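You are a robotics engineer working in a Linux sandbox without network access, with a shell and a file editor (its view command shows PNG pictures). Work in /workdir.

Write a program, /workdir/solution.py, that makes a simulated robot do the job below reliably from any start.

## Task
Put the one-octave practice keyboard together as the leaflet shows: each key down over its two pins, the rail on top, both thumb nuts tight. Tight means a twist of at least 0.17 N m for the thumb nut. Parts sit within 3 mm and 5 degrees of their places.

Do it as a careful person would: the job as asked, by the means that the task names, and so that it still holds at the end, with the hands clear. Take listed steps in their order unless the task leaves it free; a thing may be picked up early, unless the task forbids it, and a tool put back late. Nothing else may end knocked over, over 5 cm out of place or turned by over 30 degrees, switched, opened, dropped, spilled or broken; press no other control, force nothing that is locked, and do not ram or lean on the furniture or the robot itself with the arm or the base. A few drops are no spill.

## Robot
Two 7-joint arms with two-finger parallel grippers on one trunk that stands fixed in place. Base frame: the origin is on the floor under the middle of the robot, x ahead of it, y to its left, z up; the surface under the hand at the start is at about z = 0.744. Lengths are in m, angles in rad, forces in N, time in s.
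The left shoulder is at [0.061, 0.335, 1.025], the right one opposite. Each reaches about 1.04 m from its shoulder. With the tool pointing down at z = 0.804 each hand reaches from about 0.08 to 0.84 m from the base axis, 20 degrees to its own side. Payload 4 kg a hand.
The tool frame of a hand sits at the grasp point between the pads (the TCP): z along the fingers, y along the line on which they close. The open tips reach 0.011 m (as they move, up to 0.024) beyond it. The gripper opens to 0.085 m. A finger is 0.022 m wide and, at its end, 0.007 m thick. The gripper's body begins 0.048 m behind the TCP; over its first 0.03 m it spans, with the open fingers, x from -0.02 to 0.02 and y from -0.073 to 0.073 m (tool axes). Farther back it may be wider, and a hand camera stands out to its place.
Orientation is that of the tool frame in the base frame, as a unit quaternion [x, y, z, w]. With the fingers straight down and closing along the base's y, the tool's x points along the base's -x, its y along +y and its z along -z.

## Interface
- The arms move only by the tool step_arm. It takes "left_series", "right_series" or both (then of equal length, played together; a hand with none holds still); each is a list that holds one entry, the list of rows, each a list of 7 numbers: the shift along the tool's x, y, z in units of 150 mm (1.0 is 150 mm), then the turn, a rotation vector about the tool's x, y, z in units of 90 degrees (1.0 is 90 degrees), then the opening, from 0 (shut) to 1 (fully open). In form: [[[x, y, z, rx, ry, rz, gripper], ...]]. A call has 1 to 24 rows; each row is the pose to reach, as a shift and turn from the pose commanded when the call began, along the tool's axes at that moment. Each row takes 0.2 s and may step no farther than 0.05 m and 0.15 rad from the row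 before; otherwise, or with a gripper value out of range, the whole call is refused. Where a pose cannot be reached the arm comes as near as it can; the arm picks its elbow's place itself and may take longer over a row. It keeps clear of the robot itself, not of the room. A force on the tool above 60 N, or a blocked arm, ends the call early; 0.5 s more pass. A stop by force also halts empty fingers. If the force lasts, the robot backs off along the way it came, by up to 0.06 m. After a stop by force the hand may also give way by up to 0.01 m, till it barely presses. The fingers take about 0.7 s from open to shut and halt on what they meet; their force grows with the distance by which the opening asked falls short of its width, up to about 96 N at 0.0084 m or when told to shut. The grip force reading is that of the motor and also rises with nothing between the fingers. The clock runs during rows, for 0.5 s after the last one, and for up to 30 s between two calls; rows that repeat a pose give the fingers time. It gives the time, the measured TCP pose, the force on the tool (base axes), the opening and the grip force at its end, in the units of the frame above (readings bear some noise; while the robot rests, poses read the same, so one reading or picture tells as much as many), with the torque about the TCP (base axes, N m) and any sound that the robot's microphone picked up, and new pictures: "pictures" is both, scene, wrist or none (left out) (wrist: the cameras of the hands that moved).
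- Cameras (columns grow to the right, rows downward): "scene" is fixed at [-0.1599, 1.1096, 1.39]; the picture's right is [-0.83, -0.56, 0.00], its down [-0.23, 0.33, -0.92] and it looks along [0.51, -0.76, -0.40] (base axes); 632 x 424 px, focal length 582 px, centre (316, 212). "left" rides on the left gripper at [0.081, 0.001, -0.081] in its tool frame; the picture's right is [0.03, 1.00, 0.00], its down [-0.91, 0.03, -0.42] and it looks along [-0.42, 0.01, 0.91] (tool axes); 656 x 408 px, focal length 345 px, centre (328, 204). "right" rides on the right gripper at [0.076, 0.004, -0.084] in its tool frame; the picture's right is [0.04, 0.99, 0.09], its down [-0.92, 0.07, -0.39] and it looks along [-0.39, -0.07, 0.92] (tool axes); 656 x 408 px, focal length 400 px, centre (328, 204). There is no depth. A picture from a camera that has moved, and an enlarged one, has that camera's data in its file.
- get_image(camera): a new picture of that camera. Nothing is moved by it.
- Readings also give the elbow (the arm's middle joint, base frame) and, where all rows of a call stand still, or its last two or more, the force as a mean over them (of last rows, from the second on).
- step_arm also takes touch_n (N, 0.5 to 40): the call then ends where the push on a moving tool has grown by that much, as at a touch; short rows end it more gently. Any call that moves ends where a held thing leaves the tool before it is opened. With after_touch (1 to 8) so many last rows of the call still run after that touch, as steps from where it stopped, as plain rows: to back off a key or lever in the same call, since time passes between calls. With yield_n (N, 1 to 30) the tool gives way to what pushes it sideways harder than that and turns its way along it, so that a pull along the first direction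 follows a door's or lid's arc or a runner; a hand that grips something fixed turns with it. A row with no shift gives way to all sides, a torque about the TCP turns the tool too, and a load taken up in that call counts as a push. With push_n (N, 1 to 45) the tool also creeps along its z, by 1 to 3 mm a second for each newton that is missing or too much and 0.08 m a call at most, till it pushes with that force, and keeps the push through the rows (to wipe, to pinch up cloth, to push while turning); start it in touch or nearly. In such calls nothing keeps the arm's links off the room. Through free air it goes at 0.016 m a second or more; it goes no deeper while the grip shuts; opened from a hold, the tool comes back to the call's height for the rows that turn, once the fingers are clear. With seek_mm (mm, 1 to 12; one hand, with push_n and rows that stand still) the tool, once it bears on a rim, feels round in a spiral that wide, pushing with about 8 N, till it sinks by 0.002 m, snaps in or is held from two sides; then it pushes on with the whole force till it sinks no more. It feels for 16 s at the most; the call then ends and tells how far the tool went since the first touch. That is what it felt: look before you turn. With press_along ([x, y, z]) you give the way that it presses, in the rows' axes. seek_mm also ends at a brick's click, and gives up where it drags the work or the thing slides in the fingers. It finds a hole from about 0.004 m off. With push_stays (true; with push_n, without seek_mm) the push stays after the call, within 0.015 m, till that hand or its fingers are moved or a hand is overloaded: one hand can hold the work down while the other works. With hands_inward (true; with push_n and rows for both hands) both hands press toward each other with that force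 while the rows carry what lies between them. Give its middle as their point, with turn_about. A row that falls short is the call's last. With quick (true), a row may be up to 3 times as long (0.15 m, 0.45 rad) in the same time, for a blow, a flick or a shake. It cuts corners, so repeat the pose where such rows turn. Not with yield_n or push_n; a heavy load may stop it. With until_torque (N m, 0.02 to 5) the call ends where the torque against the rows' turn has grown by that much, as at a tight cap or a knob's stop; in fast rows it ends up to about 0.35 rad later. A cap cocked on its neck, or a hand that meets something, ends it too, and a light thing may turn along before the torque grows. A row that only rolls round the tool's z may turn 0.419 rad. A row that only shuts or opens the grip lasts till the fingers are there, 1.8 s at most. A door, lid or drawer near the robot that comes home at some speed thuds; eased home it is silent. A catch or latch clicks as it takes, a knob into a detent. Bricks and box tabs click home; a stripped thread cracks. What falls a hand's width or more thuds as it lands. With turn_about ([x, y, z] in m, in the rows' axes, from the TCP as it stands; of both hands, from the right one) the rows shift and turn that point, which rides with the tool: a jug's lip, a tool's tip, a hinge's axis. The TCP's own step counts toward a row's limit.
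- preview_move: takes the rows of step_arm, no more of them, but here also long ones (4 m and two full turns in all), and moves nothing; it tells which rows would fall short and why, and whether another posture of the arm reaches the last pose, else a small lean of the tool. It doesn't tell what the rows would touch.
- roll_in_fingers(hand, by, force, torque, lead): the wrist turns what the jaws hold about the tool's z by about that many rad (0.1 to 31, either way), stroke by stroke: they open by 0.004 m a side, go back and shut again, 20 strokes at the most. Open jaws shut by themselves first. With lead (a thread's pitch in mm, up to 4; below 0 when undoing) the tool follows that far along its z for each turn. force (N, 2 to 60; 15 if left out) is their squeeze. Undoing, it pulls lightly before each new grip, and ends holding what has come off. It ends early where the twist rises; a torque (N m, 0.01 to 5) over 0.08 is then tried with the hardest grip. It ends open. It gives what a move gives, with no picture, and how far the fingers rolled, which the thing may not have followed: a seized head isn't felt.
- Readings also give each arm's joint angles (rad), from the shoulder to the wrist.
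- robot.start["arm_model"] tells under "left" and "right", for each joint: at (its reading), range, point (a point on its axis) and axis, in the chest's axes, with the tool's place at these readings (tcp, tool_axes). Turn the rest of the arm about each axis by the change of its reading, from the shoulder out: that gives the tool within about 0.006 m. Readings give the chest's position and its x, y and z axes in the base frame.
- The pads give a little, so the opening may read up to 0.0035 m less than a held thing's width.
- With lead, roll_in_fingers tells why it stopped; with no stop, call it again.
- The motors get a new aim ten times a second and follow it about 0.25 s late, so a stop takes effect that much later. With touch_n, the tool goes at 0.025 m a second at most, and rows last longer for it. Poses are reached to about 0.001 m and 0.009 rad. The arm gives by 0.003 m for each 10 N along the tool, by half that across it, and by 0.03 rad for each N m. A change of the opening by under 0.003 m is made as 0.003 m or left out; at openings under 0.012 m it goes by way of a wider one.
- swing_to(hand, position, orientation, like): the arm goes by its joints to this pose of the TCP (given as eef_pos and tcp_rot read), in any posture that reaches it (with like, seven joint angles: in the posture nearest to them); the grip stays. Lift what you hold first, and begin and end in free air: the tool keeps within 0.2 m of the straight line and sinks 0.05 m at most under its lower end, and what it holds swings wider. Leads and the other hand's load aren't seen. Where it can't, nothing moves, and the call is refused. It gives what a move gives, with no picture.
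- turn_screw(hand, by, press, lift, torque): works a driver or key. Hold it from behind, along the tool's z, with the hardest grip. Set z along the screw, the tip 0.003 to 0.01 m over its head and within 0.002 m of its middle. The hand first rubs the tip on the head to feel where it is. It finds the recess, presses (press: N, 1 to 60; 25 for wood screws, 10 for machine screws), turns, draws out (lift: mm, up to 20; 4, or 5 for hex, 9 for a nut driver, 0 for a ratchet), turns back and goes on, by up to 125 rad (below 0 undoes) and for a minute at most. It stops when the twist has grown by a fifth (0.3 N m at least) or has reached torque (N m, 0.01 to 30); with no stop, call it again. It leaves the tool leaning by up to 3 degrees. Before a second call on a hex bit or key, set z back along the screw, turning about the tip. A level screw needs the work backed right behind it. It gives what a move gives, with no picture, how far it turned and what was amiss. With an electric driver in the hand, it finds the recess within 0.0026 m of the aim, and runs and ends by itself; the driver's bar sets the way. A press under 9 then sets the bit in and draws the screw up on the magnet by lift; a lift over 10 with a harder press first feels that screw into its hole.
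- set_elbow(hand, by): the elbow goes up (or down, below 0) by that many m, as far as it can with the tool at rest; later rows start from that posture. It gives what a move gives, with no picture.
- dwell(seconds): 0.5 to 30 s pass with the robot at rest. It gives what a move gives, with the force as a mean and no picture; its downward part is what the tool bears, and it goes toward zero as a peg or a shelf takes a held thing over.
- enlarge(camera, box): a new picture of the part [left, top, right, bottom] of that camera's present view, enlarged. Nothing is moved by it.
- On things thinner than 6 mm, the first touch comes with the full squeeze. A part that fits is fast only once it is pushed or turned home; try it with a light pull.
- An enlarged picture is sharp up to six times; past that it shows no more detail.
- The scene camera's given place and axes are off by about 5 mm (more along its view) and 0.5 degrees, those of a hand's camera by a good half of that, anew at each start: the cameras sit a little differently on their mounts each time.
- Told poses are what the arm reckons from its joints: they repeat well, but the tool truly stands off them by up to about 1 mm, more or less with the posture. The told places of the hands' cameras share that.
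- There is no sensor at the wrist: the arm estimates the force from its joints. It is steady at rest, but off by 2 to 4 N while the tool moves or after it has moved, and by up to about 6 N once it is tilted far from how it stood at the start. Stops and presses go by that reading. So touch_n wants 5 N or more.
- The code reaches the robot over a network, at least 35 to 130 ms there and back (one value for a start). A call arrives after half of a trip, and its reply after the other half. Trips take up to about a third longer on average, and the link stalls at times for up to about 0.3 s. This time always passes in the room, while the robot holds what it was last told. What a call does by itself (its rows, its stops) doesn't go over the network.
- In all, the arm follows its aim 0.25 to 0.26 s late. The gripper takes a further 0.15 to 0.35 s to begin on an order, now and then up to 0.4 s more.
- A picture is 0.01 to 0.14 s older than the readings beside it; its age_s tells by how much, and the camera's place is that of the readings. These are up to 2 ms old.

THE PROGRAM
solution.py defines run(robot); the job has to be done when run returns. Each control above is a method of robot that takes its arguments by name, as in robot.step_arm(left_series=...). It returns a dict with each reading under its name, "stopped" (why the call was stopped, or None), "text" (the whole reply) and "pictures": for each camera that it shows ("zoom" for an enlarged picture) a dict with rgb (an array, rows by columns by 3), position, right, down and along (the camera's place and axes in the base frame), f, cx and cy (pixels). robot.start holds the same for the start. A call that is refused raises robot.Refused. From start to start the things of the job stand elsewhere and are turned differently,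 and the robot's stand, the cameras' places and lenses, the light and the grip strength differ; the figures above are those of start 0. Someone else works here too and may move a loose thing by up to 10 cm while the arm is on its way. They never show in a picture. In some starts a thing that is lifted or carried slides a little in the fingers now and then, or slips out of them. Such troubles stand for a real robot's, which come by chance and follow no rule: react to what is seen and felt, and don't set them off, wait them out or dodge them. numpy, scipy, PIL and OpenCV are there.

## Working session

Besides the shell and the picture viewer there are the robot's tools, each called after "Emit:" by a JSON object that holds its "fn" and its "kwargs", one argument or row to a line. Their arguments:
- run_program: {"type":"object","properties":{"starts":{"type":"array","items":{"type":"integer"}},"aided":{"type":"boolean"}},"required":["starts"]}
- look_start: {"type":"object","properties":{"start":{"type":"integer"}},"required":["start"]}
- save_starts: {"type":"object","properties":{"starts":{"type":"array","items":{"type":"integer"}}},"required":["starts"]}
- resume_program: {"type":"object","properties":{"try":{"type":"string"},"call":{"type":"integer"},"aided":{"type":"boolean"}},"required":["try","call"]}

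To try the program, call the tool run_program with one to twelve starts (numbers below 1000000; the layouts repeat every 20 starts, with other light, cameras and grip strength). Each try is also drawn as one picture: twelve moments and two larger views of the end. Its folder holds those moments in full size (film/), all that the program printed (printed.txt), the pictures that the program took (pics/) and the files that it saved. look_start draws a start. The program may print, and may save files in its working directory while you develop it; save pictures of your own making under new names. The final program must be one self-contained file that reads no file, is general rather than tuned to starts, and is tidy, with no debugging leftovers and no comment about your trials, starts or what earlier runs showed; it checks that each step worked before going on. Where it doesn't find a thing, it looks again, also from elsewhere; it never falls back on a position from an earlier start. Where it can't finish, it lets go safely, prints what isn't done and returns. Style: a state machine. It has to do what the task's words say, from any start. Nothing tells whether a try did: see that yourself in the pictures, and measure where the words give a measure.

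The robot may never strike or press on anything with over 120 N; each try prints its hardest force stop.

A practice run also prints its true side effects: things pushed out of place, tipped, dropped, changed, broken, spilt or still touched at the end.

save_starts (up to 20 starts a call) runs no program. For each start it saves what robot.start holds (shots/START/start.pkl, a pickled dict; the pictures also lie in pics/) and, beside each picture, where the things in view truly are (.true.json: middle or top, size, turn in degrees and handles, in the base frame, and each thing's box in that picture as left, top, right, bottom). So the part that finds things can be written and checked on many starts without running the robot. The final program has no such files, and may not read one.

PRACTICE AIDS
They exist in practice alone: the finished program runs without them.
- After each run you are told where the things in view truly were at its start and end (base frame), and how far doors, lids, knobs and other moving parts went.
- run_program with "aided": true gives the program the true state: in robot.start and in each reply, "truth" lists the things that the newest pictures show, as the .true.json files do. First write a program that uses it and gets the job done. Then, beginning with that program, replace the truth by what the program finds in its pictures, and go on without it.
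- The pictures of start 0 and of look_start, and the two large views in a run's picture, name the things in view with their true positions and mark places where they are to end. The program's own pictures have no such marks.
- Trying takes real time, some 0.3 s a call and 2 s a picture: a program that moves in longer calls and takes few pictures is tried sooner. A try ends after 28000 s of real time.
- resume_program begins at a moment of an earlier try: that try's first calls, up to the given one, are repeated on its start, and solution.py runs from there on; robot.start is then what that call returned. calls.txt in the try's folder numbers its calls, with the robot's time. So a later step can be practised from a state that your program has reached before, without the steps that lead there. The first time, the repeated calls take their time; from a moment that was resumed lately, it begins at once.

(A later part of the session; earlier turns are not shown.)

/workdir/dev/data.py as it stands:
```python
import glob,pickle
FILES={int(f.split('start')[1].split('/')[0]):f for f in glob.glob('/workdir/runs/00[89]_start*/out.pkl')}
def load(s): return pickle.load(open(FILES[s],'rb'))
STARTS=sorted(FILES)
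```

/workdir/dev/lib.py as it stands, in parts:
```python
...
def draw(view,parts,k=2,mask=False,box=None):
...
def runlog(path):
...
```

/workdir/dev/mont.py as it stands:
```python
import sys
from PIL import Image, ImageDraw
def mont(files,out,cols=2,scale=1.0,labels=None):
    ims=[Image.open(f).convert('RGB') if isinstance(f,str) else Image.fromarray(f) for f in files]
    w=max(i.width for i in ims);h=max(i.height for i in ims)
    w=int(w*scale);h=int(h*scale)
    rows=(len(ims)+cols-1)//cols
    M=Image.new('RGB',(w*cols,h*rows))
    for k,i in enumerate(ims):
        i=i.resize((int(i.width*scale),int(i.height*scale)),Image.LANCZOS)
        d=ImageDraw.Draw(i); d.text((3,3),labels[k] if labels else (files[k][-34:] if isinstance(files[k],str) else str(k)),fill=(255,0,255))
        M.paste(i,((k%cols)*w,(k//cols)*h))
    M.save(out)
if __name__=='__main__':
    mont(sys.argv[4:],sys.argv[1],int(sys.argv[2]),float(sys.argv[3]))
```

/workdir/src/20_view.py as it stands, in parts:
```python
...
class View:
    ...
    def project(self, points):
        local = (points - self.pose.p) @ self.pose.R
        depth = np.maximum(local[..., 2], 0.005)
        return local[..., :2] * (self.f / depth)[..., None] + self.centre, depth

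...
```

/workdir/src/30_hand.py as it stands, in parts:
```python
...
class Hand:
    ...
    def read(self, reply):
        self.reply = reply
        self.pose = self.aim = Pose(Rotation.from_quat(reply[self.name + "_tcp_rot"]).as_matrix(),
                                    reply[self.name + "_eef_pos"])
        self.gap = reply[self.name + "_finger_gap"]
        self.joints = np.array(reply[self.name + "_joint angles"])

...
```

Emit:
{"fn": "run_program", "kwargs": {
  "starts": [11,12,6,2]
}}

```text
start 11: the program ran to its end; ended at 1919 s after 689 calls; force stops 0; side effects: none; picture: runs/016_start11/film.png
truly, at the start (base frame, m): keyboard frame middle [0.413, 0.108, 0.769], turned -87.0 degrees; white key middle [0.404, 0.487, 0.761], turned 96.0 degrees; white key middle [0.398, 0.35, 0.761], turned 93.0 degrees; white key middle [0.391, 0.526, 0.761], turned 96.0 degrees; white key middle [0.394, 0.314, 0.761], turned -87.0 degrees; white key middle [0.386, 0.426, 0.761], turned -86.0 degrees; white key middle [0.414, 0.388, 0.761], turned 96.0 degrees; white key middle [0.407, 0.255, 0.761], turned 91.0 degrees; black key middle [0.432, -0.073, 0.762], turned -87.0 degrees; black key middle [0.424, -0.116, 0.762], turned 93.0 degrees; black key middle [0.42, -0.16, 0.762], turned -90.0 degrees; black key middle [0.448, -0.191, 0.762], turned 92.0 degrees; black key middle [0.444, -0.233, 0.762], turned -93.0 degrees; key rail middle [0.412, -0.284, 0.757], turned 2.0 degrees; thumb nut middle [0.439, -0.434, 0.74], turned -56.0 degrees; thumb nut middle [0.528, -0.321, 0.747], turned 50.0 degrees
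truly, at the end (base frame, m): keyboard frame middle [0.411, 0.106, 0.769], turned -87.0 degrees; white key middle [0.412, 0.176, 0.771], turned -87.0 degrees; white key middle [0.412, 0.153, 0.771], turned -87.0 degrees; white key middle [0.413, 0.13, 0.771], turned -87.0 degrees; white key middle [0.415, 0.107, 0.771], turned -87.0 degrees; white key middle [0.416, 0.084, 0.771], turned -87.0 degrees; white key middle [0.418, 0.061, 0.771], turned -87.0 degrees; white key middle [0.419, 0.037, 0.771], turned -87.0 degrees; black key middle [0.442, 0.047, 0.763], turned 93.0 degrees; black key middle [0.437, 0.14, 0.772], turned -87.0 degrees; black key middle [0.441, 0.073, 0.772], turned -87.0 degrees; black key middle [0.439, 0.1, 0.772], turned -87.0 degrees; black key middle [0.434, 0.168, 0.772], turned -87.0 degrees; key rail middle [0.409, 0.106, 0.79], turned -87.0 degrees; thumb nut middle [0.378, 0.181, 0.788], turned 29.0 degrees; thumb nut middle [0.414, 0.014, 0.801], turned -115.0 degrees
left thumb nut, TIGHTEN: the nut is not tight on the rail
left thumb nut, CHOOSE: the part is not to be found
left thumb nut, CHOOSE: the part is not to be found
DONE 14 pics 201 real 2644 cpu 175

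start 12: the program ran to its end; ended at 1267 s after 413 calls; force stops 0; side effects: none; picture: runs/016_start12/film.png
truly, at the start (base frame, m): keyboard frame middle [0.511, 0.11, 0.777], turned -73.0 degrees; white key middle [0.385, 0.638, 0.753], turned -14.0 degrees; white key middle [0.428, 0.39, 0.77], turned 97.0 degrees; white key middle [0.515, 0.271, 0.77], turned 94.0 degrees; white key middle [0.436, 0.323, 0.77], turned -82.0 degrees; white key middle [0.425, 0.431, 0.77], turned -81.0 degrees; white key middle [0.437, 0.358, 0.77], turned -83.0 degrees; white key middle [0.405, 0.493, 0.77], turned 111.0 degrees; black key middle [0.554, -0.056, 0.768], turned -108.0 degrees; black key middle [0.65, -0.385, 0.756], turned 97.0 degrees; black key middle [0.572, -0.126, 0.771], turned 100.0 degrees; black key middle [0.583, -0.155, 0.771], turned 101.0 degrees; black key middle [0.596, -0.212, 0.771], turned 103.0 degrees; key rail middle [0.568, -0.258, 0.766], turned -176.0 degrees; thumb nut middle [0.526, -0.33, 0.757], turned -57.0 degrees; thumb nut middle [0.687, -0.332, 0.75], turned -72.0 degrees
truly, at the end (base frame, m): keyboard frame middle [0.51, 0.11, 0.777], turned -74.0 degrees; white key middle [0.495, 0.175, 0.779], turned -74.0 degrees; white key middle [0.501, 0.153, 0.779], turned -74.0 degrees; white key middle [0.507, 0.132, 0.779], turned -74.0 degrees; white key middle [0.513, 0.111, 0.779], turned -73.0 degrees; white key middle [0.519, 0.09, 0.779], turned -74.0 degrees; white key middle [0.533, 0.048, 0.779], turned -74.0 degrees; black key middle [0.544, 0.086, 0.78], turned -73.0 degrees; black key middle [0.551, 0.062, 0.78], turned -74.0 degrees; black key middle [0.519, 0.172, 0.78],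 turned -73.0 degrees; black key middle [0.536, 0.11, 0.78], turned -73.0 degrees; black key middle [0.526, 0.147, 0.78], turned -74.0 degrees; key rail middle [0.508, 0.11, 0.792], turned 106.0 degrees; thumb nut middle [0.483, 0.194, 0.808], turned 165.0 degrees; white key board middle [0.432, 0.402, 0.75], turned -83.0 degrees; orange t-shirt middle [0.722, -0.517, 0.778], its own corners (two of the hem, then the upper outer ends) [[0.677, -0.53, 0.745], [0.719, -0.53, 0.744], [0.779, -0.58, 0.744], [0.684, -0.42, 0.744]], the middle of its top edge [0.772, -0.494, 0.749], 20% lying open
DONE 15 pics 87 real 1974 cpu 114

start 6: the program ran to its end; ended at 1230 s after 440 calls; force stops 0; side effects: none; picture: runs/016_start6/film.png
truly, at the start (base frame, m): keyboard frame middle [0.465, 0.14, 0.771], turned -81.0 degrees; white key middle [0.373, 0.429, 0.763], turned 99.0 degrees; white key middle [0.357, 0.54, 0.763], turned 108.0 degrees; white key middle [0.392, 0.286, 0.763], turned -81.0 degrees; white key middle [0.378, 0.384, 0.763], turned -84.0 degrees; white key middle [0.356, 0.503, 0.763], turned 104.0 degrees; white key middle [0.368, 0.474, 0.763], turned 103.0 degrees; white key middle [0.384, 0.332, 0.763], turned -78.0 degrees; black key middle [0.487, -0.061, 0.764], turned -72.0 degrees; black key middle [0.473, -0.099, 0.764], turned 102.0 degrees; black key middle [0.488, -0.141, 0.764], turned 113.0 degrees; black key middle [0.517, -0.173, 0.764], turned 110.0 degrees; black key middle [0.525, -0.221, 0.764], turned 107.0 degrees; key rail middle [0.528, -0.266, 0.759], turned 18.0 degrees; thumb nut middle [0.693, -0.217, 0.743], turned -64.0 degrees; thumb nut middle [0.568, -0.338, 0.747], turned -162.0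 degrees
truly, at the end (base frame, m): keyboard frame middle [0.465, 0.142, 0.771], turned -81.0 degrees; white key middle [0.459, 0.207, 0.773], turned -81.0 degrees; white key middle [0.462, 0.186, 0.773], turned -81.0 degrees; white key middle [0.465, 0.164, 0.773], turned -81.0 degrees; white key middle [0.469, 0.142, 0.773], turned -81.0 degrees; white key middle [0.472, 0.12, 0.773], turned -81.0 degrees; white key middle [0.476, 0.099, 0.773], turned -81.0 degrees; white key middle [0.479, 0.077, 0.773], turned -81.0 degrees; black key middle [0.482, 0.202, 0.774], turned -81.0 degrees; black key middle [0.485, 0.176, 0.774], turned -81.0 degrees; black key middle [0.5, 0.088, 0.774], turned -81.0 degrees; black key middle [0.496, 0.114, 0.774], turned -81.0 degrees; black key middle [0.492, 0.138, 0.774], turned -81.0 degrees; key rail middle [0.463, 0.141, 0.786], turned 99.0 degrees; thumb nut middle [0.477, 0.054, 0.801], turned 55.0 degrees; thumb nut middle [0.449, 0.229, 0.801], turned 37.0 degrees
solution.py:1454: UserWarning: Gimbal lock detected. Setting third angle to zero since it is not possible to uniquely determine all angles.
  b=dict(s.__dict__);r=old(s,*a,**k);after(s,r,b,*a,**k);return r
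left thumb nut, CHECK: the part does not show in its place
left thumb nut, TAKE: the part is no longer where it was
DONE 15 pics 92 real 1916 cpu 116

start 2: the program ran to its end; ended at 1301 s after 480 calls; force stops 0; side effects: none; picture: runs/016_start2/film.png
truly, at the start (base frame, m): keyboard frame middle [0.521, 0.029, 0.781], turned -88.0 degrees; white key middle [0.554, 0.519, 0.758], turned 99.0 degrees; white key middle [0.433, 0.273, 0.774], turned 94.0 degrees; white key middle [0.477, 0.193, 0.774], turned -85.0 degrees; white key middle [0.467, 0.229, 0.774], turned -92.0 degrees; white key middle [0.466, 0.369, 0.774], turned -86.0 degrees; white key middle [0.466, 0.408, 0.774], turned -89.0 degrees; white key middle [0.467, 0.322, 0.774], turned -92.0 degrees; black key middle [0.465, -0.099, 0.754], turned 97.0 degrees; black key middle [0.503, -0.177, 0.775], turned 97.0 degrees; black key middle [0.519, -0.354, 0.775], turned -75.0 degrees; black key middle [0.509, -0.253, 0.775], turned -85.0 degrees; black key middle [0.517, -0.313, 0.775], turned 100.0 degrees; key rail middle [0.526, -0.208, 0.768], turned 9.0 degrees; thumb nut middle [0.377, -0.416, 0.761], turned 14.0 degrees; thumb nut middle [0.632, -0.385, 0.761], turned 160.0 degrees
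truly, at the end (base frame, m): keyboard frame middle [0.52, 0.029, 0.781], turned -88.0 degrees; white key middle [0.522, 0.098, 0.783], turned -88.0 degrees; white key middle [0.523, 0.074, 0.783], turned -88.0 degrees; white key middle [0.523, 0.052, 0.783], turned -88.0 degrees; white key middle [0.525, 0.03, 0.783], turned -88.0 degrees; white key middle [0.525, 0.006, 0.783], turned -88.0 degrees; white key middle [0.526, -0.016, 0.783], turned -88.0 degrees; white key middle [0.527, -0.039, 0.783], turned -88.0 degrees; black key middle [0.548, -0.03, 0.784], turned -88.0 degrees; black key middle [0.544, 0.089, 0.784], turned -88.0 degrees; black key middle [0.548, -0.004, 0.784], turned -88.0 degrees; black key middle [0.546, 0.022, 0.784], turned -88.0 degrees; black key middle [0.545, 0.062, 0.784], turned -88.0 degrees; key rail middle [0.519, 0.03, 0.797], turned 92.0 degrees; thumb nut middle [0.515, 0.12, 0.813], turned -155.0 degrees; thumb nut middle [0.521, -0.062, 0.813], turned -26.0 degrees
black key left of E, TAKE: the fingers did not close on the part
black key left of G, TAKE: the fingers did not close on the part
black key left of B, TAKE: the part is no longer where it was
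DONE 15 pics 115 real 1946 cpu 159
```

```bash
cd /workdir && grep -n "CHOOSE black key left of B" runs/016_start11/log.txt; awk '/CHOOSE black key left of B/{f=1} f' runs/016_start11/log.txt | cut -c1-260 | head -90
```

```text
154: 286  597.8 CHOOSE black key left of B [ 0.8   0.66  0.3  -0.48] [0.05 0.44 0.92 0.83]
 286  597.8 CHOOSE black key left of B [ 0.8   0.66  0.3  -0.48] [0.05 0.44 0.92 0.83]
 286  597.8     plan black(427 -75 761 h3 t179 q0.69) right cost 0.00 x -62 rot [3.14 0.   0.  ] slant 0.00 open 23.3 THEN black(388 -12 882 h0 t90 q0.00) left cost 0.00 x 35 rot [0. 0. 0.] slant 0.00 open 28.3 
 286  597.8 TAKE black key left of B
 293  615.4     squeeze pic 60 12.3 0.0124 63.1 [-0.8, -0.8, 0.9]
 295  618.2 HAND_OVER black key left of B [-0.17  0.38  0.51  0.66] [ 1.15  0.51  0.68 -0.16]
 297  622.5     grip pic 61 [ 0.56 -0.09  0.96  0.35  0.01  2.64] 0.79
 303  634.4     squeeze pic 62 12.3 0.0124 60.0 [-1.9, -2.4, 0.4]
 306  643.0 SEAT black key left of B [-0.14  1.18 -0.18  1.66] [-0.07  0.39  0.69  0.74]
 308  647.4     grip pic 63 [ -0.58   1.26   0.98 -41.27 -12.85   3.97] 0.77
 308  647.4     frame pic 63 True [ 0.06 -0.13  0.18  0.34  0.17  0.95] 0.80
 311  651.0     grip pic 64 [ 0.03  0.03 -0.04  0.25  1.25 -1.28] 0.76
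 311  651.0     frame pic 64 True [-0.11  0.19 -0.17  0.96  0.13 -0.71] 0.79
 313  654.0     lower True [-0.5  -0.12  4.5  -3.27  3.42 -1.16] [-0.7, -2.4, 1.4]
 315  657.7 CHECK black key left of B
 316  658.5     frame pic 65 True [ 0.08 -0.42  0.01 -1.09 -0.21 -0.22] 0.82
 316  658.5     seated pic 65 black [0.05 0.09 5.79] [-0.02  0.23  3.43] 0.66
 316  658.5 SETBACK
 316  658.5 PRESS black key left of B
 320  667.4 CHECK black key left of B
 321  668.3     frame pic 66 True [-0.01  0.25  0.15  0.04 -0.03  0.04] 0.83
 321  668.3     seated pic 66 black [0.18 0.19 6.03] [0.21 0.3  3.51] 0.66
 321  668.3 SETBACK
 321  668.3 PRESS black key left of B
 325  677.1 CHECK black key left of B
 326  677.9     frame pic 67 True [ 0.   -0.01 -0.07 -0.02  0.01 -0.17] 0.82
 326  677.9     seated pic 67 black [0.31 0.22 1.97] [-0.31  0.3   1.91] 0.65
 326  677.9 CHOOSE rail [ 0.98  0.68  0.64 -0.21] [-0.07  0.39  0.69  0.74]
 326  677.9     plan rail(413 -284 748 h-178 t0 q0.96) right cost 0.00 x 25 rot [0. 0. 0.] slant 0.00 open 25.6  
 326  677.9 TAKE rail
 334  697.3     squeeze pic 68 14.6 0.0148 76.8 [-0.8, 1.3, 1.5]
 336  700.0 SEAT rail [0.03 0.43 0.84 0.77] [ 1.03  0.67  1.33 -2.32]
 339  710.2     grip pic 69 [-0.1  -0.02 -0.57 -0.32  2.03 -1.26] 0.84
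 339  710.2     frame pic 69 True [-0.08 -0.51 -0.17  2.41 -0.01 -2.36] 0.78
 342  713.5     grip pic 70 [ 0.05  0.12  0.08 -0.73  0.87  0.97] 0.79
 342  713.5     frame pic 70 True [ 0.18 -0.48 -0.03  0.18  0.57  0.04] 0.84
 344  716.5     lower True [-0.09  0.26  2.45 -2.84  3.11  3.45] [0.1, -0.3, 2.5]
 346  720.1 CHECK rail
 347  720.9     frame pic 71 True [-0.07 -0.02 -0.07 -1.11  0.35  1.28] 0.87
 347  720.9     seated pic 71 rail [0.03 0.56 0.58] [ 0.03  0.23 -0.06] 0.78
 347  720.9 CHOOSE right thumb nut [0.03 0.43 0.84 0.77] [0.93 0.79 0.01 0.71]
 347  720.9     plan nut(529 -321 740 h0 t0 q0.92) right cost 0.00 x 0 rot [0. 0. 0.] slant 0.00 open 35.0  
 347  720.9 TAKE right thumb nut
 354  734.6     squeeze pic 72 24.0 0.0244 72.9 [-1.5, 1.1, 2.0]
 358  738.8 SEAT right thumb nut [0.03 0.43 0.84 0.77] [0.31 0.62 0.45 0.28]
 362  744.3     grip pic 73 [ 0.48  0.09  0.29 -0.55 -4.87  0.  ] 0.83
 362  744.3     frame pic 73 True [-0.17  0.07  0.13 -1.12 -1.65  1.32] 0.86
 365  747.6     grip pic 74 [ 0.1   0.02  0.26  0.27 -6.72 -0.  ] 0.81
 365  747.6     frame pic 74 True [-0.1   0.09  0.07  0.16 -0.08  0.93] 0.88
 367  749.7     lower True [-0.85 -0.34  0.25  0.66 -0.42  4.72] [-3.4, -1.6, 2.5]
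 369  753.3 CHECK right thumb nut
 370  754.2     frame pic 75 True [ 0.53  0.17 -0.06 -0.07  0.73  0.72] 0.86
 370  754.2     seated pic 75 nut [0.42 0.1  0.73] [-0.42  0.1   0.73] 0.81
 370  754.2 TIGHTEN right thumb nut
 373  764.6     frame pic 76 True [ 0.26  0.73  0.12 -0.05 -0.52 -0.4 ] 0.90
 373  764.6     seated pic 76 nut [0.3  0.12 0.94] [-0.3   0.12  0.93] 0.81
 376  828.2     roll_in_fingers  ['fingers rolled: 13.998', 'strokes: 6'] [[0.4157, 0.0164, 0.8263]]
 377  890.2     roll_in_fingers  ['fingers rolled: 13.998', 'strokes: 6'] [[0.416, 0.0161, 0.8249]]
 378  933.0     roll_in_fingers the twist at the wrist rose to the torque asked for ['fingers rolled: 6.51', 'strokes: 5'] [[0.4156, 0.016, 0.8245]]
 379  945.0     roll_in_fingers the twist at the wrist rose to the torque asked for ['fingers rolled: 0.035', 'strokes: 2'] [[0.4159, 0.0162, 0.8245]]
 382  948.6     frame pic 77 True [-0.33 -0.12 -0.28  0.36  1.86 -1.66] 0.77
 382  948.6     seated pic 77 nut [0.17 0.04 0.15] [0.17 0.04 0.14] 0.88
 382  948.6 CHOOSE left thumb nut [ 0.33  0.67 -0.62  1.29] [-0.02  0.41  0.79  0.78]
 382  948.6     plan nut(440 -434 732 h0 t0 q0.88) right cost 0.00 x 0 rot [0. 0. 0.] slant 0.00 open 35.0  
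 382  948.6 TAKE left thumb nut
 389  964.8     squeeze pic 78 24.0 0.024 71.5 [-0.9, -0.9, 2.0]
 391  967.6 SEAT left thumb nut [-0.5   0.35  0.    0.5 ] [0.19 0.51 0.65 0.71]
 392  972.6     SHORT right [0.41 0.2  0.86] [ 3.    0.19 -2.24 -5.63  1.76 -5.93] [1.222, 0.995, 0.595, 0.976, -0.506, 1.304, -0.677]
 394  974.3     grip pic 79 [ 0.42  0.12  0.65 -0.1   0.3  -0.  ] 0.78
 394  974.3     frame pic 79 True [ 0.14 -0.4  -0.4   0.71 -0.24  2.91] 0.71
 397  977.7     grip pic 80 [ 0.02 -0.    0.19 -0.54 -3.55  0.  ] 0.81
 397  977.7     frame pic 80 True [ 0.06 -0.42  0.34  0.02 -0.85 -3.59] 0.73
 399  980.0     step_arm stopped in row 3 (right hand): the force on the tool changed by as much as was asked; the commanded pose now l [] [[0.4077, 0.2013, 0.8337]]
 400  989.7     step_arm stopped in row 3 (right hand): it sank and bears again, or is held from two sides; the commanded pose is now t ['the right tool went since the first touch: [-0.0046, -0.003, -0.0029]'] [[0.4032, 0.1988, 0.8309]]
 400  989.7     lower True [-4.29 -2.68  2.77 18.5  -9.27  0.78] [-3.1, -2.7, 3.4]
 402  993.3 CHECK left thumb nut
 403  994.2     frame pic 81 True [-1.67 -2.18 -0.29  1.15  0.28  6.13] 0.84
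 403  994.2     seated pic 81 nut [0.35 0.08 4.28] [-0.35 -0.08  4.28] 0.83
 403  994.2 TIGHTEN left thumb nut
 407 1005.2     frame pic 82 True [-0.04  0.69  0.31 -0.2   0.18 -0.41] 0.86
 407 1005.2     seated pic 82 nut [0.15 0.11 4.75] [-0.15  0.11  4.72] 0.82
 410 1069.0     roll_in_fingers  ['fingers rolled: 13.998', 'strokes: 6'] [[0.4045, 0.1994, 0.83]]
 411 1130.5     roll_in_fingers  ['fingers rolled: 13.998', 'strokes: 6'] [[0.4038, 0.199, 0.8313]]
 412 1190.8     roll_in_fingers  ['fingers rolled: 13.963', 'strokes: 5'] [[0.4044, 0.2, 0.8326]]
 413 1260.9     roll_in_fingers  ['fingers rolled: 13.998', 'strokes: 6'] [[0.4037, 0.1991, 0.8353]]
 414 1322.1     roll_in_fingers  ['fingers rolled: 13.998', 'strokes: 6'] [[0.404, 0.2002, 0.838]]
 415 1394.5     roll_in_fingers the grip shut on nothing ['fingers rolled: 12.915', 'strokes: 5'] [[0.4027, 0.1992, 0.8394]]
 418 1398.7     frame pic 83 True [-0.26  0.65  0.07 -1.47  1.83  1.72] 0.88
 418 1398.7     seated pic 83 nut [1.44 0.13 7.2 ] [-1.44 -0.13 -7.19] 0.21
 418 1398.7 SETBACK
 418 1398.7 RECOVER left thumb nut
```

View /workdir/runs/016_start11/film.png

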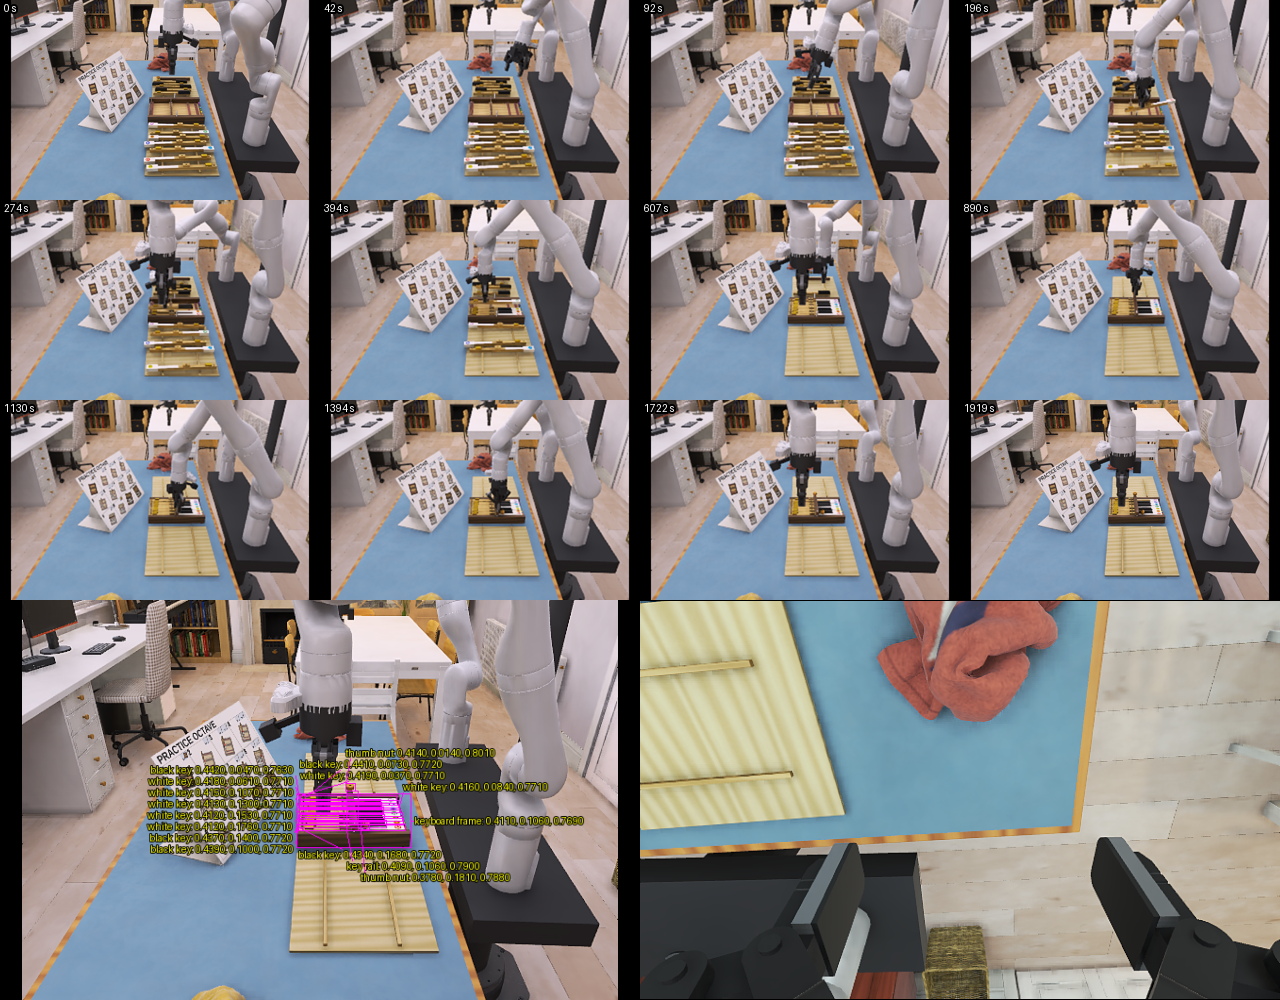

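```bash
cd /workdir && for s in 12 6 2; do echo == $s; awk '/CHOOSE rail/{f=1} f' runs/016_start$s/log.txt | grep -vE "TAKE|squeeze|CHECK|CHOOSE|SEAT|RECOV|SURVEY" | sed -e 's/the force on the tool changed by as much as was asked; the commanded pose now l/TOUCH/; s/the twist at the wrist rose to the torque asked for/TQ/; s/  */ /g' | cut -c1-250; done
```

```text
== 12
 325 665.4 plan rail(568 -259 758 h4 t0 q0.95) right cost 0.00 x 25 rot [0. 0. 0.] slant 0.00 open 24.8 
 335 682.8 grip pic 71 [ 0.12 0.28 -0.67 -15.78 1.17 -1.59] 0.82
 335 682.8 frame pic 71 True [ 0.32 0.04 0.07 0.38 0.57 -0.46] 0.78
 338 685.9 grip pic 72 [-0.01 -0.06 0.05 0.02 1.9 1.41] 0.78
 338 685.9 frame pic 72 True [ 0.07 0.12 -0.15 -0.16 0.12 -0.36] 0.79
 340 688.9 lower True [-0.18 0.07 1.46 -1.5 -0.65 2.61] [0.3, -0.6, 0.5]
 343 693.1 frame pic 73 True [-0. -0.06 0.32 0.11 -0.78 0.18] 0.83
 343 693.1 seated pic 73 rail [0.58 0.28 1.19] [ 0.58 -0.27 1.16] 0.79
 343 693.1 plan nut(526 -330 751 h0 t0 q0.91) right cost 0.00 x 0 rot [0. 0. 0.] slant 0.00 open 33.8 
 354 712.3 grip pic 75 [ 0.71 0.04 0.46 -0.92 -2.73 0. ] 0.79
 354 712.3 frame pic 75 True [-0.26 0.26 0.18 0.39 0.79 -0.66] 0.80
 357 715.6 grip pic 76 [ 0.03 0.01 0.1 -2.18 -3.06 0. ] 0.83
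 357 715.6 frame pic 76 True [ 0.07 0.06 0.05 0.16 0.09 -0.24] 0.81
 359 718.0 step_arm stopped in row 3 (right hand): TOUCH [] [[0.5348, 0.0246, 0.836]]
 359 718.0 lower True [-1.17 -0.01 0.33 -3.95 3.88 -3.61] [-0.8, -1.0, 0.2]
 362 722.0 frame pic 77 True [-0.07 0.19 -0.62 -0.32 -0.15 0.37] 0.73
 362 722.0 seated pic 77 nut [0.28 0.18 1.91] [-0.28 -0.18 1.91] 0.88
 362 722.0 TIGHTEN right thumb nut
 365 733.7 frame pic 78 True [-0.74 -0.09 -0.22 -0.86 -1.25 1.95] 0.84
 365 733.7 seated pic 78 nut [0.25 0.05 2.4 ] [-0.25 0.05 2.4 ] 0.88
 368 796.7 roll_in_fingers ['fingers rolled: 13.998', 'strokes: 6'] [[0.5339, 0.0255, 0.8311]]
 369 858.8 roll_in_fingers ['fingers rolled: 13.998', 'strokes: 6'] [[0.5348, 0.0241, 0.8294]]
 370 921.0 roll_in_fingers ['fingers rolled: 13.963', 'strokes: 5'] [[0.5338, 0.0243, 0.8287]]
 371 957.1 roll_in_fingers TQ ['fingers rolled: 3.368', 'strokes: 4'] [[0.5333, 0.0247, 0.8288]]
 372 968.5 roll_in_fingers TQ ['fingers rolled: 0.017', 'strokes: 2'] [[0.5328, 0.0248, 0.8288]]
 375 972.0 frame pic 79 True [-0.89 -0.33 0.35 1.49 1.02 -7.67] 0.73
 375 972.0 seated pic 79 nut [0.41 0.27 0.09] [-0.41 0.27 -0.09] 0.85
 375 972.0 plan nut(687 -333 743 h0 t0 q0.88) right cost 0.00 x 0 rot [0. 0. 0.] slant 0.00 open 33.8 
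 386 996.7 grip pic 81 [ 0.53 -0.04 -0.07 2.72 -6.67 0. ] 0.82
 386 996.7 frame pic 81 True [-0.07 -0.58 -1.64 -0.62 0.32 -1.51] 0.64
 389 999.9 grip pic 82 [-0.23 -0.04 -0.16 2.06 -4.49 0. ] 0.82
 389 999.9 frame pic 82 True [ 0.93 -0.01 1.72 0.21 0.14 1.96] 0.80
 392 1002.4 grip pic 83 [ 0.02 -0.03 0.1 2. -3.52 -0. ] 0.82
 392 1002.4 frame pic 83 True [ 0.02 -0.32 0.11 0.03 -0.04 0.55] 0.80
 394 1004.8 step_arm stopped in row 3 (right hand): TOUCH [] [[0.4841, 0.1938, 0.8394]]
 395 1011.4 step_arm stopped in row 3 (right hand): it sank and bears again, or is held from two sides; the commanded pose is now t ['the right tool went since the first touch: [-0.0004, -0.0001, -0.0043]'] [[0.4836, 0.1936, 0.8348]]
 395 1011.4 lower True [ -0.74 0.34 0.1 -12.31 6.87 -1.3 ] [0.4, -0.6, 1.7]
 398 1015.8 frame pic 84 True [ 0.09 0.3 0.02 0.28 0.03 -1.56] 0.71
 398 1015.8 seated pic 84 nut [0.25 0. 1.46] [-0.25 0. 1.46] 0.86
 398 1015.8 TIGHTEN left thumb nut
 402 1026.7 frame pic 85 True [-0.7 -0.12 -0.04 0.78 -0.88 -5.17] 0.84
 402 1026.7 seated pic 85 nut [0.77 0.03 1.5 ] [-0.77 -0.03 1.49] 0.84
 405 1089.2 roll_in_fingers ['fingers rolled: 13.998', 'strokes: 6'] [[0.4832, 0.1932, 0.8339]]
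 406 1151.6 roll_in_fingers ['fingers rolled: 13.998', 'strokes: 6'] [[0.4834, 0.1936, 0.8326]]
 407 1212.9 roll_in_fingers ['fingers rolled: 13.963', 'strokes: 5'] [[0.4834, 0.1935, 0.8311]]
 408 1248.1 roll_in_fingers TQ ['fingers rolled: 3.351', 'strokes: 4'] [[0.483, 0.1927, 0.8307]]
 409 1259.9 roll_in_fingers TQ ['fingers rolled: 0.017', 'strokes: 2'] [[0.4827, 0.193, 0.8306]]
 412 1263.5 frame pic 86 True [-0.48 -0.17 -0.01 -1.94 1.55 4.42] 0.83
 412 1263.5 seated pic 86 nut [0.31 0.43 0.41] [-0.31 0.43 -0.41] 0.88
 412 1263.5 INSPECT left thumb nut
== 6
 307 596.2 plan rail(529 -266 750 h17 t1 q0.93) right cost 0.00 x 25 rot [0. 0. 0.] slant 0.00 open 24.8 
 319 616.1 grip pic 68 [ 1.45 0.29 -0.57 -5.7 34. 2.43] 0.82
 319 616.1 frame pic 68 True [ 0.63 -0.03 -0.26 1.02 0.54 -1.52] 0.86
 322 619.2 grip pic 69 [-0.09 0.08 -0.41 -0.48 -3.7 -2.37] 0.80
 322 619.2 frame pic 69 True [ 0.08 0.15 -0.22 -0.24 1.31 -0.19] 0.84
 324 622.0 lower True [-0.08 -0.27 2.25 -0.63 0.59 -0.33] [1.3, 0.4, 0.1]
 327 626.3 frame pic 70 True [-0.09 -0.1 0.72 0.57 -0.74 0.07] 0.82
 327 626.3 seated pic 70 rail [0.25 0.26 0.35] [ 0.25 0.21 -0.13] 0.84
 327 626.3 plan nut(693 -217 737 h0 t0 q0.86) right cost 0.00 x 0 rot [0. 0. 0.] slant 0.00 open 33.7 
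 342 651.2 grip pic 72 [ 0.94 0.21 0.9 -0.46 -2.84 -0. ] 0.80
 342 651.2 frame pic 72 True [-0.18 -0.33 -0.06 -1.65 -2.09 0.89] 0.83
 345 654.4 grip pic 73 [ 0.02 0.02 0.12 -0.68 -2.89 -0. ] 0.79
 345 654.4 frame pic 73 True [-0.01 0.02 0.26 0.22 1.78 -0.63] 0.87
 347 656.9 step_arm stopped in row 3 (right hand): TOUCH [] [[0.4789, 0.0534, 0.835]]
 348 661.9 step_arm stopped in row 3 (right hand): it sank and bears again, or is held from two sides; the commanded pose is now t ['the right tool went since the first touch: [-0.0034, 0.0004, -0.0052]'] [[0.4759, 0.0541, 0.8297]]
 348 661.9 lower True [ -2.67 0.87 -0.6 -16.21 -11.16 1.45] [0.9, 0.0, 0.6]
 351 666.0 frame pic 74 True [-0.13 0.28 -0.06 0.03 -1.81 -1.4 ] 0.82
 351 666.0 seated pic 74 nut [0.57 0.19 0.73] [-0.57 0.19 0.72] 0.84
 351 666.0 TIGHTEN right thumb nut
 354 676.2 frame pic 75 True [-0.75 0.11 -0.72 -0.77 -0.04 1.05] 0.92
 354 676.2 seated pic 75 nut [0.6 0.17 1.02] [-0.6 0.17 1.02] 0.87
 357 739.0 roll_in_fingers ['fingers rolled: 13.998', 'strokes: 6'] [[0.4763, 0.0531, 0.8279]]
 358 802.2 roll_in_fingers ['fingers rolled: 13.998', 'strokes: 6'] [[0.4754, 0.0533, 0.8264]]
 359 872.1 roll_in_fingers TQ ['fingers rolled: 13.526', 'strokes: 6'] [[0.4771, 0.0538, 0.8258]]
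 360 883.7 roll_in_fingers TQ ['fingers rolled: 0.017', 'strokes: 2'] [[0.4775, 0.0536, 0.8258]]
 363 887.1 frame pic 76 True [0.49 0.25 0.62 0.85 2.65 1.5 ] 0.83
 363 887.1 seated pic 76 nut [0.34 0.15 1.13] [ 0.34 -0.15 -1.12] 0.84
 363 887.1 plan nut(567 -332 746 h18 t90 q0.75) right cost 2.41 x 0 rot [-0.75 1.57 0. ] slant 0.00 open 33.7 
 376 917.7 grip pic 78 [-0.05 -1.84 -0.38 10.97 -2.41 0.04] 0.72
 376 917.7 frame pic 78 True [ 1.33 0.49 -0.6 1.72 -0.1 0.18] 0.72
 379 920.7 grip pic 79 [ -0.34 -5.69 -1.04 -12.4 5.54 10.26] 0.70
 379 920.7 frame pic 79 True [ 0.17 -0.08 -0.41 -0.04 0.2 -1.6 ] 0.71
 382 923.1 grip pic 80 [-0.11 -0.33 -0.04 4.83 -6.28 -0.01] 0.65
 382 923.1 frame pic 80 True [ 0.33 0. 0.15 -0.34 -0.63 0.28] 0.72
 384 925.5 step_arm stopped in row 3 (right hand): TOUCH [] [[0.448, 0.2298, 0.8255]]
 385 931.8 step_arm stopped in row 3 (right hand): it sank and bears again, or is held from two sides; the commanded pose is now t ['the right tool went since the first touch: [0.0037, -0.0019, -0.0059]'] [[0.4517, 0.2279, 0.8198]]
 385 931.8 lower True [ 4.67 -1.86 -1.66 -12.03 -4.96 -0.87] [2.5, -0.7, 1.9]
 388 935.9 frame pic 81 True [-0.89 0.63 0.13 -0.37 0.67 0.34] 0.71
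 388 935.9 seated pic 81 nut [0.04 0.1 4.66] [-0.04 0.1 -4.66] 0.39
 388 935.9 SETBACK
 396 953.9 frame pic 84 True [-0.68 -0.41 0.56 -0.55 1.67 1.18] 0.67
 396 953.9 scan pic 84 [0.45 0.23 0.82] new nut(464 231 789 h137 t92 q0.78) nut(555 237 798 h6 t84 q0.78) gone hints
 396 953.9 plan nut(555 237 798 h6 t84 q0.78) right cost 1.96 x 0 rot [-0.6 1.57 0. ] slant 0.00 open 33.7 
 402 966.5 SETBACK
 402 966.5 plan nut(464 231 789 h137 t92 q0.78) left cost 3.13 x 0 rot [-0.75 1.57 0. ] slant 0.00 open 33.7 
 418 995.7 grip pic 87 [ 0.14 -3.04 0.25 30.25 0.38 -8.36] 0.74
 418 995.7 frame pic 87 True [-0.61 -0.78 -0.57 -0.9 -2.56 1.14] 0.78
 421 998.7 grip pic 88 [ 0.04 -0.31 -0.01 2.38 -1.72 -0.01] 0.69
 421 998.7 frame pic 88 True [ 0.05 -0.22 -0.13 -0.26 -0.04 1.86] 0.73
 423 1000.9 step_arm stopped in row 3 (left hand): TOUCHi [] [[0.4409, 0.2195, 0.8299]]
 424 1006.4 step_arm stopped in row 3 (left hand): it sank and bears again, or is held from two sides; the commanded pose is now th ['the left tool went since the first touch: [-0.0041, -0.0006, -0.005]'] [[0.4369, 0.2189, 0.8248]]
 424 1006.4 lower True [-3.5 -0.82 1.91 -0.07 -0.88 -2.73] [-2.0, 2.2, 2.0]
 427 1010.6 frame pic 89 True [-0.91 0.76 0.24 0.18 0.71 3.6 ] 0.77
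 427 1010.6 seated pic 89 nut [0.2 0.19 1.63] [-0.2 0.19 1.62] 0.79
 427 1010.6 TIGHTEN left thumb nut
 430 1018.2 frame pic 90 True [ 0.27 0.63 -0.24 0.88 -1.44 -6.42] 0.84
 430 1018.2 seated pic 90 nut [0.31 0.21 1.36] [-0.31 0.21 1.36] 0.87
 433 1081.8 roll_in_fingers ['fingers rolled: 13.998', 'strokes: 6'] [[0.4491, 0.2285, 0.8269]]
 434 1141.3 roll_in_fingers ['fingers rolled: 13.998', 'strokes: 6'] [[0.4489, 0.2282, 0.8254]]
 435 1201.8 roll_in_fingers ['fingers rolled: 13.963', 'strokes: 5'] [[0.4493, 0.2275, 0.8244]]
 436 1222.8 roll_in_fingers TQ ['fingers rolled: 0.192', 'strokes: 2'] [[0.4492, 0.2277, 0.8246]]
 439 1226.3 frame pic 91 True [-0.18 0.02 0.14 -0.58 1.26 2.47] 0.92
 439 1226.3 seated pic 91 nut [0.36 0.19 0.02] [-0.36 0.19 0.01] 0.85
 439 1226.3 INSPECT left thumb nut
== 2
 392 804.2 plan rail(525 -208 760 h-171 t3 q0.84) right cost 0.00 x 25 rot [0. 0. 0.] slant 0.00 open 25.3 
 405 830.8 grip pic 100 [-0.36 0.3 -0.74 0.06 3.88 0.36] 0.79
 405 830.8 frame pic 100 True [-0.43 -0.22 -0.72 0.94 1.07 -2.16] 0.71
 408 833.9 grip pic 101 [ 0.02 0.04 -0.71 0.5 4.04 0.81] 0.79
 408 833.9 frame pic 101 True [-0.15 -0.55 0.38 -0.55 -0.19 0.97] 0.86
 410 836.7 lower True [-0.1 -0.27 2.35 -3.13 1.86 0.7 ] [0.3, 1.1, 1.3]
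 413 840.5 frame pic 102 True [-0.2 0.11 0.3 0.65 0.64 0.22] 0.80
 413 840.5 seated pic 102 rail [0.25 0.33 0.8 ] [0.25 0.27 0.33] 0.79
 413 840.5 plan nut(631 -385 753 h0 t0 q0.87) right cost 0.00 x 0 rot [0. 0. 0.] slant 0.00 open 34.5 
 428 862.5 grip pic 104 [ 0.27 0.13 0.78 0.79 -4.02 0. ] 0.79
 428 862.5 frame pic 104 True [ 0.31 0.25 -0.09 -0.49 -1.69 -0.35] 0.91
 431 865.5 grip pic 105 [ 0.08 -0.06 0.23 0.01 -3.61 0. ] 0.79
 431 865.5 frame pic 105 True [ 0.09 -0.14 0.07 0.21 0.1 0.55] 0.88
 433 867.7 step_arm stopped in row 3 (right hand): TOUCH [] [[0.5225, -0.0622, 0.8465]]
 434 873.5 step_arm stopped in row 3 (right hand): it sank and bears again, or is held from two sides; the commanded pose is now t ['the right tool went since the first touch: [-0.0025, 0.0003, -0.0065]'] [[0.5198, -0.062, 0.8399]]
 434 873.5 lower True [-2.47 0.28 -1.84 -8.62 -3.51 -1.39] [0.6, 1.5, -0.7]
 437 877.3 frame pic 106 True [-0.78 0.37 0.07 0.18 0.71 -3.45] 0.87
 437 877.3 seated pic 106 nut [0.16 0.31 0.23] [-0.16 0.31 0.23] 0.88
 437 877.3 TIGHTEN right thumb nut
 439 879.5 frame pic 107 True [ 0.15 -0.25 -0.01 -0.22 -0.91 0.19] 0.91
 439 879.5 seated pic 107 nut [0.2 0.21 0.19] [-0.2 0.21 0.17] 0.84
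 442 942.9 roll_in_fingers ['fingers rolled: 13.998', 'strokes: 6'] [[0.5205, -0.0621, 0.8401]]
 443 1005.8 roll_in_fingers ['fingers rolled: 13.998', 'strokes: 6'] [[0.5207, -0.0621, 0.8386]]
 444 1055.0 roll_in_fingers TQ ['fingers rolled: 6.493', 'strokes: 5'] [[0.5206, -0.0623, 0.8381]]
 445 1066.9 roll_in_fingers TQ ['fingers rolled: 0.017', 'strokes: 2'] [[0.5206, -0.0623, 0.8383]]
 448 1070.3 frame pic 108 True [-0.09 -0.14 0.04 -0.09 -0.05 0.23] 0.89
 448 1070.3 seated pic 108 nut [0.17 0.31 0.27] [-0.17 0.31 0.26] 0.84
 448 1070.3 plan nut(377 -414 756 h0 t0 q0.72) right cost 0.00 x 0 rot [0. 0. 0.] slant 0.00 open 34.5 
 458 1089.5 grip pic 110 [0.45 0.14 2.36 1.85 1.24 0. ] 0.80
 458 1089.5 frame pic 110 True [-0.2 0.21 -0.89 1.89 0.96 -2.05] 0.82
 461 1092.4 grip pic 111 [ 0.51 -0.08 0.62 0.97 0.1 0. ] 0.82
 461 1092.4 frame pic 111 True [ 0.42 -0.12 0.15 -0.75 0.37 -1.2 ] 0.83
 463 1094.7 step_arm stopped in row 3 (right hand): TOUCH [] [[0.5172, 0.1202, 0.8484]]
 464 1100.2 step_arm stopped in row 3 (right hand): it sank and bears again, or is held from two sides; the commanded pose is now t ['the right tool went since the first touch: [-0.0029, 0.0002, -0.0065]'] [[0.5139, 0.1204, 0.8419]]
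 464 1100.2 lower True [ -2.7 0.23 -1.26 -9.38 -13.54 0.92] [1.6, 0.6, -0.5]
 467 1104.3 frame pic 112 True [-0.38 0.55 0.04 0.71 -0.42 3.63] 0.86
 467 1104.3 seated pic 112 nut [0.28 0.14 0.85] [-0.28 -0.14 0.84] 0.84
 467 1104.3 TIGHTEN left thumb nut
 470 1114.5 frame pic 113 True [ 0.54 0.48 -0.03 0.06 -0.32 2.07] 0.88
 470 1114.5 seated pic 113 nut [0.25 0.08 0.58] [-0.25 0.08 0.57] 0.86
 473 1177.8 roll_in_fingers ['fingers rolled: 13.998', 'strokes: 6'] [[0.5149, 0.1208, 0.838]]
 474 1239.9 roll_in_fingers ['fingers rolled: 13.998', 'strokes: 6'] [[0.5144, 0.1209, 0.8357]]
 475 1281.8 roll_in_fingers TQ ['fingers rolled: 6.615', 'strokes: 4'] [[0.5147, 0.1208, 0.835]]
 476 1293.3 roll_in_fingers TQ ['fingers rolled: 0.017', 'strokes: 2'] [[0.5149, 0.1209, 0.8352]]
 479 1296.8 frame pic 114 True [ 0.05 0.39 0.12 -1.25 0.76 1.35] 0.86
 479 1296.8 seated pic 114 nut [0.12 0. 0.23] [-0.12 -0. -0.21] 0.88
 479 1296.8 INSPECT left thumb nut
```

```bash
cd /workdir && cat > dev/crop.py <<'E'
exec(open('/workdir/dev/lib.py').read())
# crop.py cols scale halfsize RUN:idx ...   crops round the last marked non-frame part (o suffix = overlay)
cols,k,h=int(sys.argv[1]),float(sys.argv[2]),int(sys.argv[3]);C={};ims=[];L=[]
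for a in sys.argv[4:]:
    r,i=a.split(':');o=i.endswith('o');i=int(i.rstrip('o'))
    if r not in C:C[r]=runlog(r)
    v=C[r][i];P=[p for p in v.parts if p.name!='frame']
    u=v.project(P[-1].pose.p if P else v.tool(Z*.03))[0];u=np.clip(u,h,[656-h,408-h]).astype(int)
    ims.append(draw(v,v.parts if o else [],k,box=[u[0]-h,u[1]-h,u[0]+h,u[1]+h]));L.append(a+' '+v.tag)
mont(ims,'/workdir/pics/a.png',cols,labels=L)
E
python dev/crop.py 4 3 70 016_start11:80o 016_start11:81 016_start11:82 016_start11:82o 016_start11:74o 016_start11:75 016_start11:76 016_start11:77
```

```text
(no output)
```

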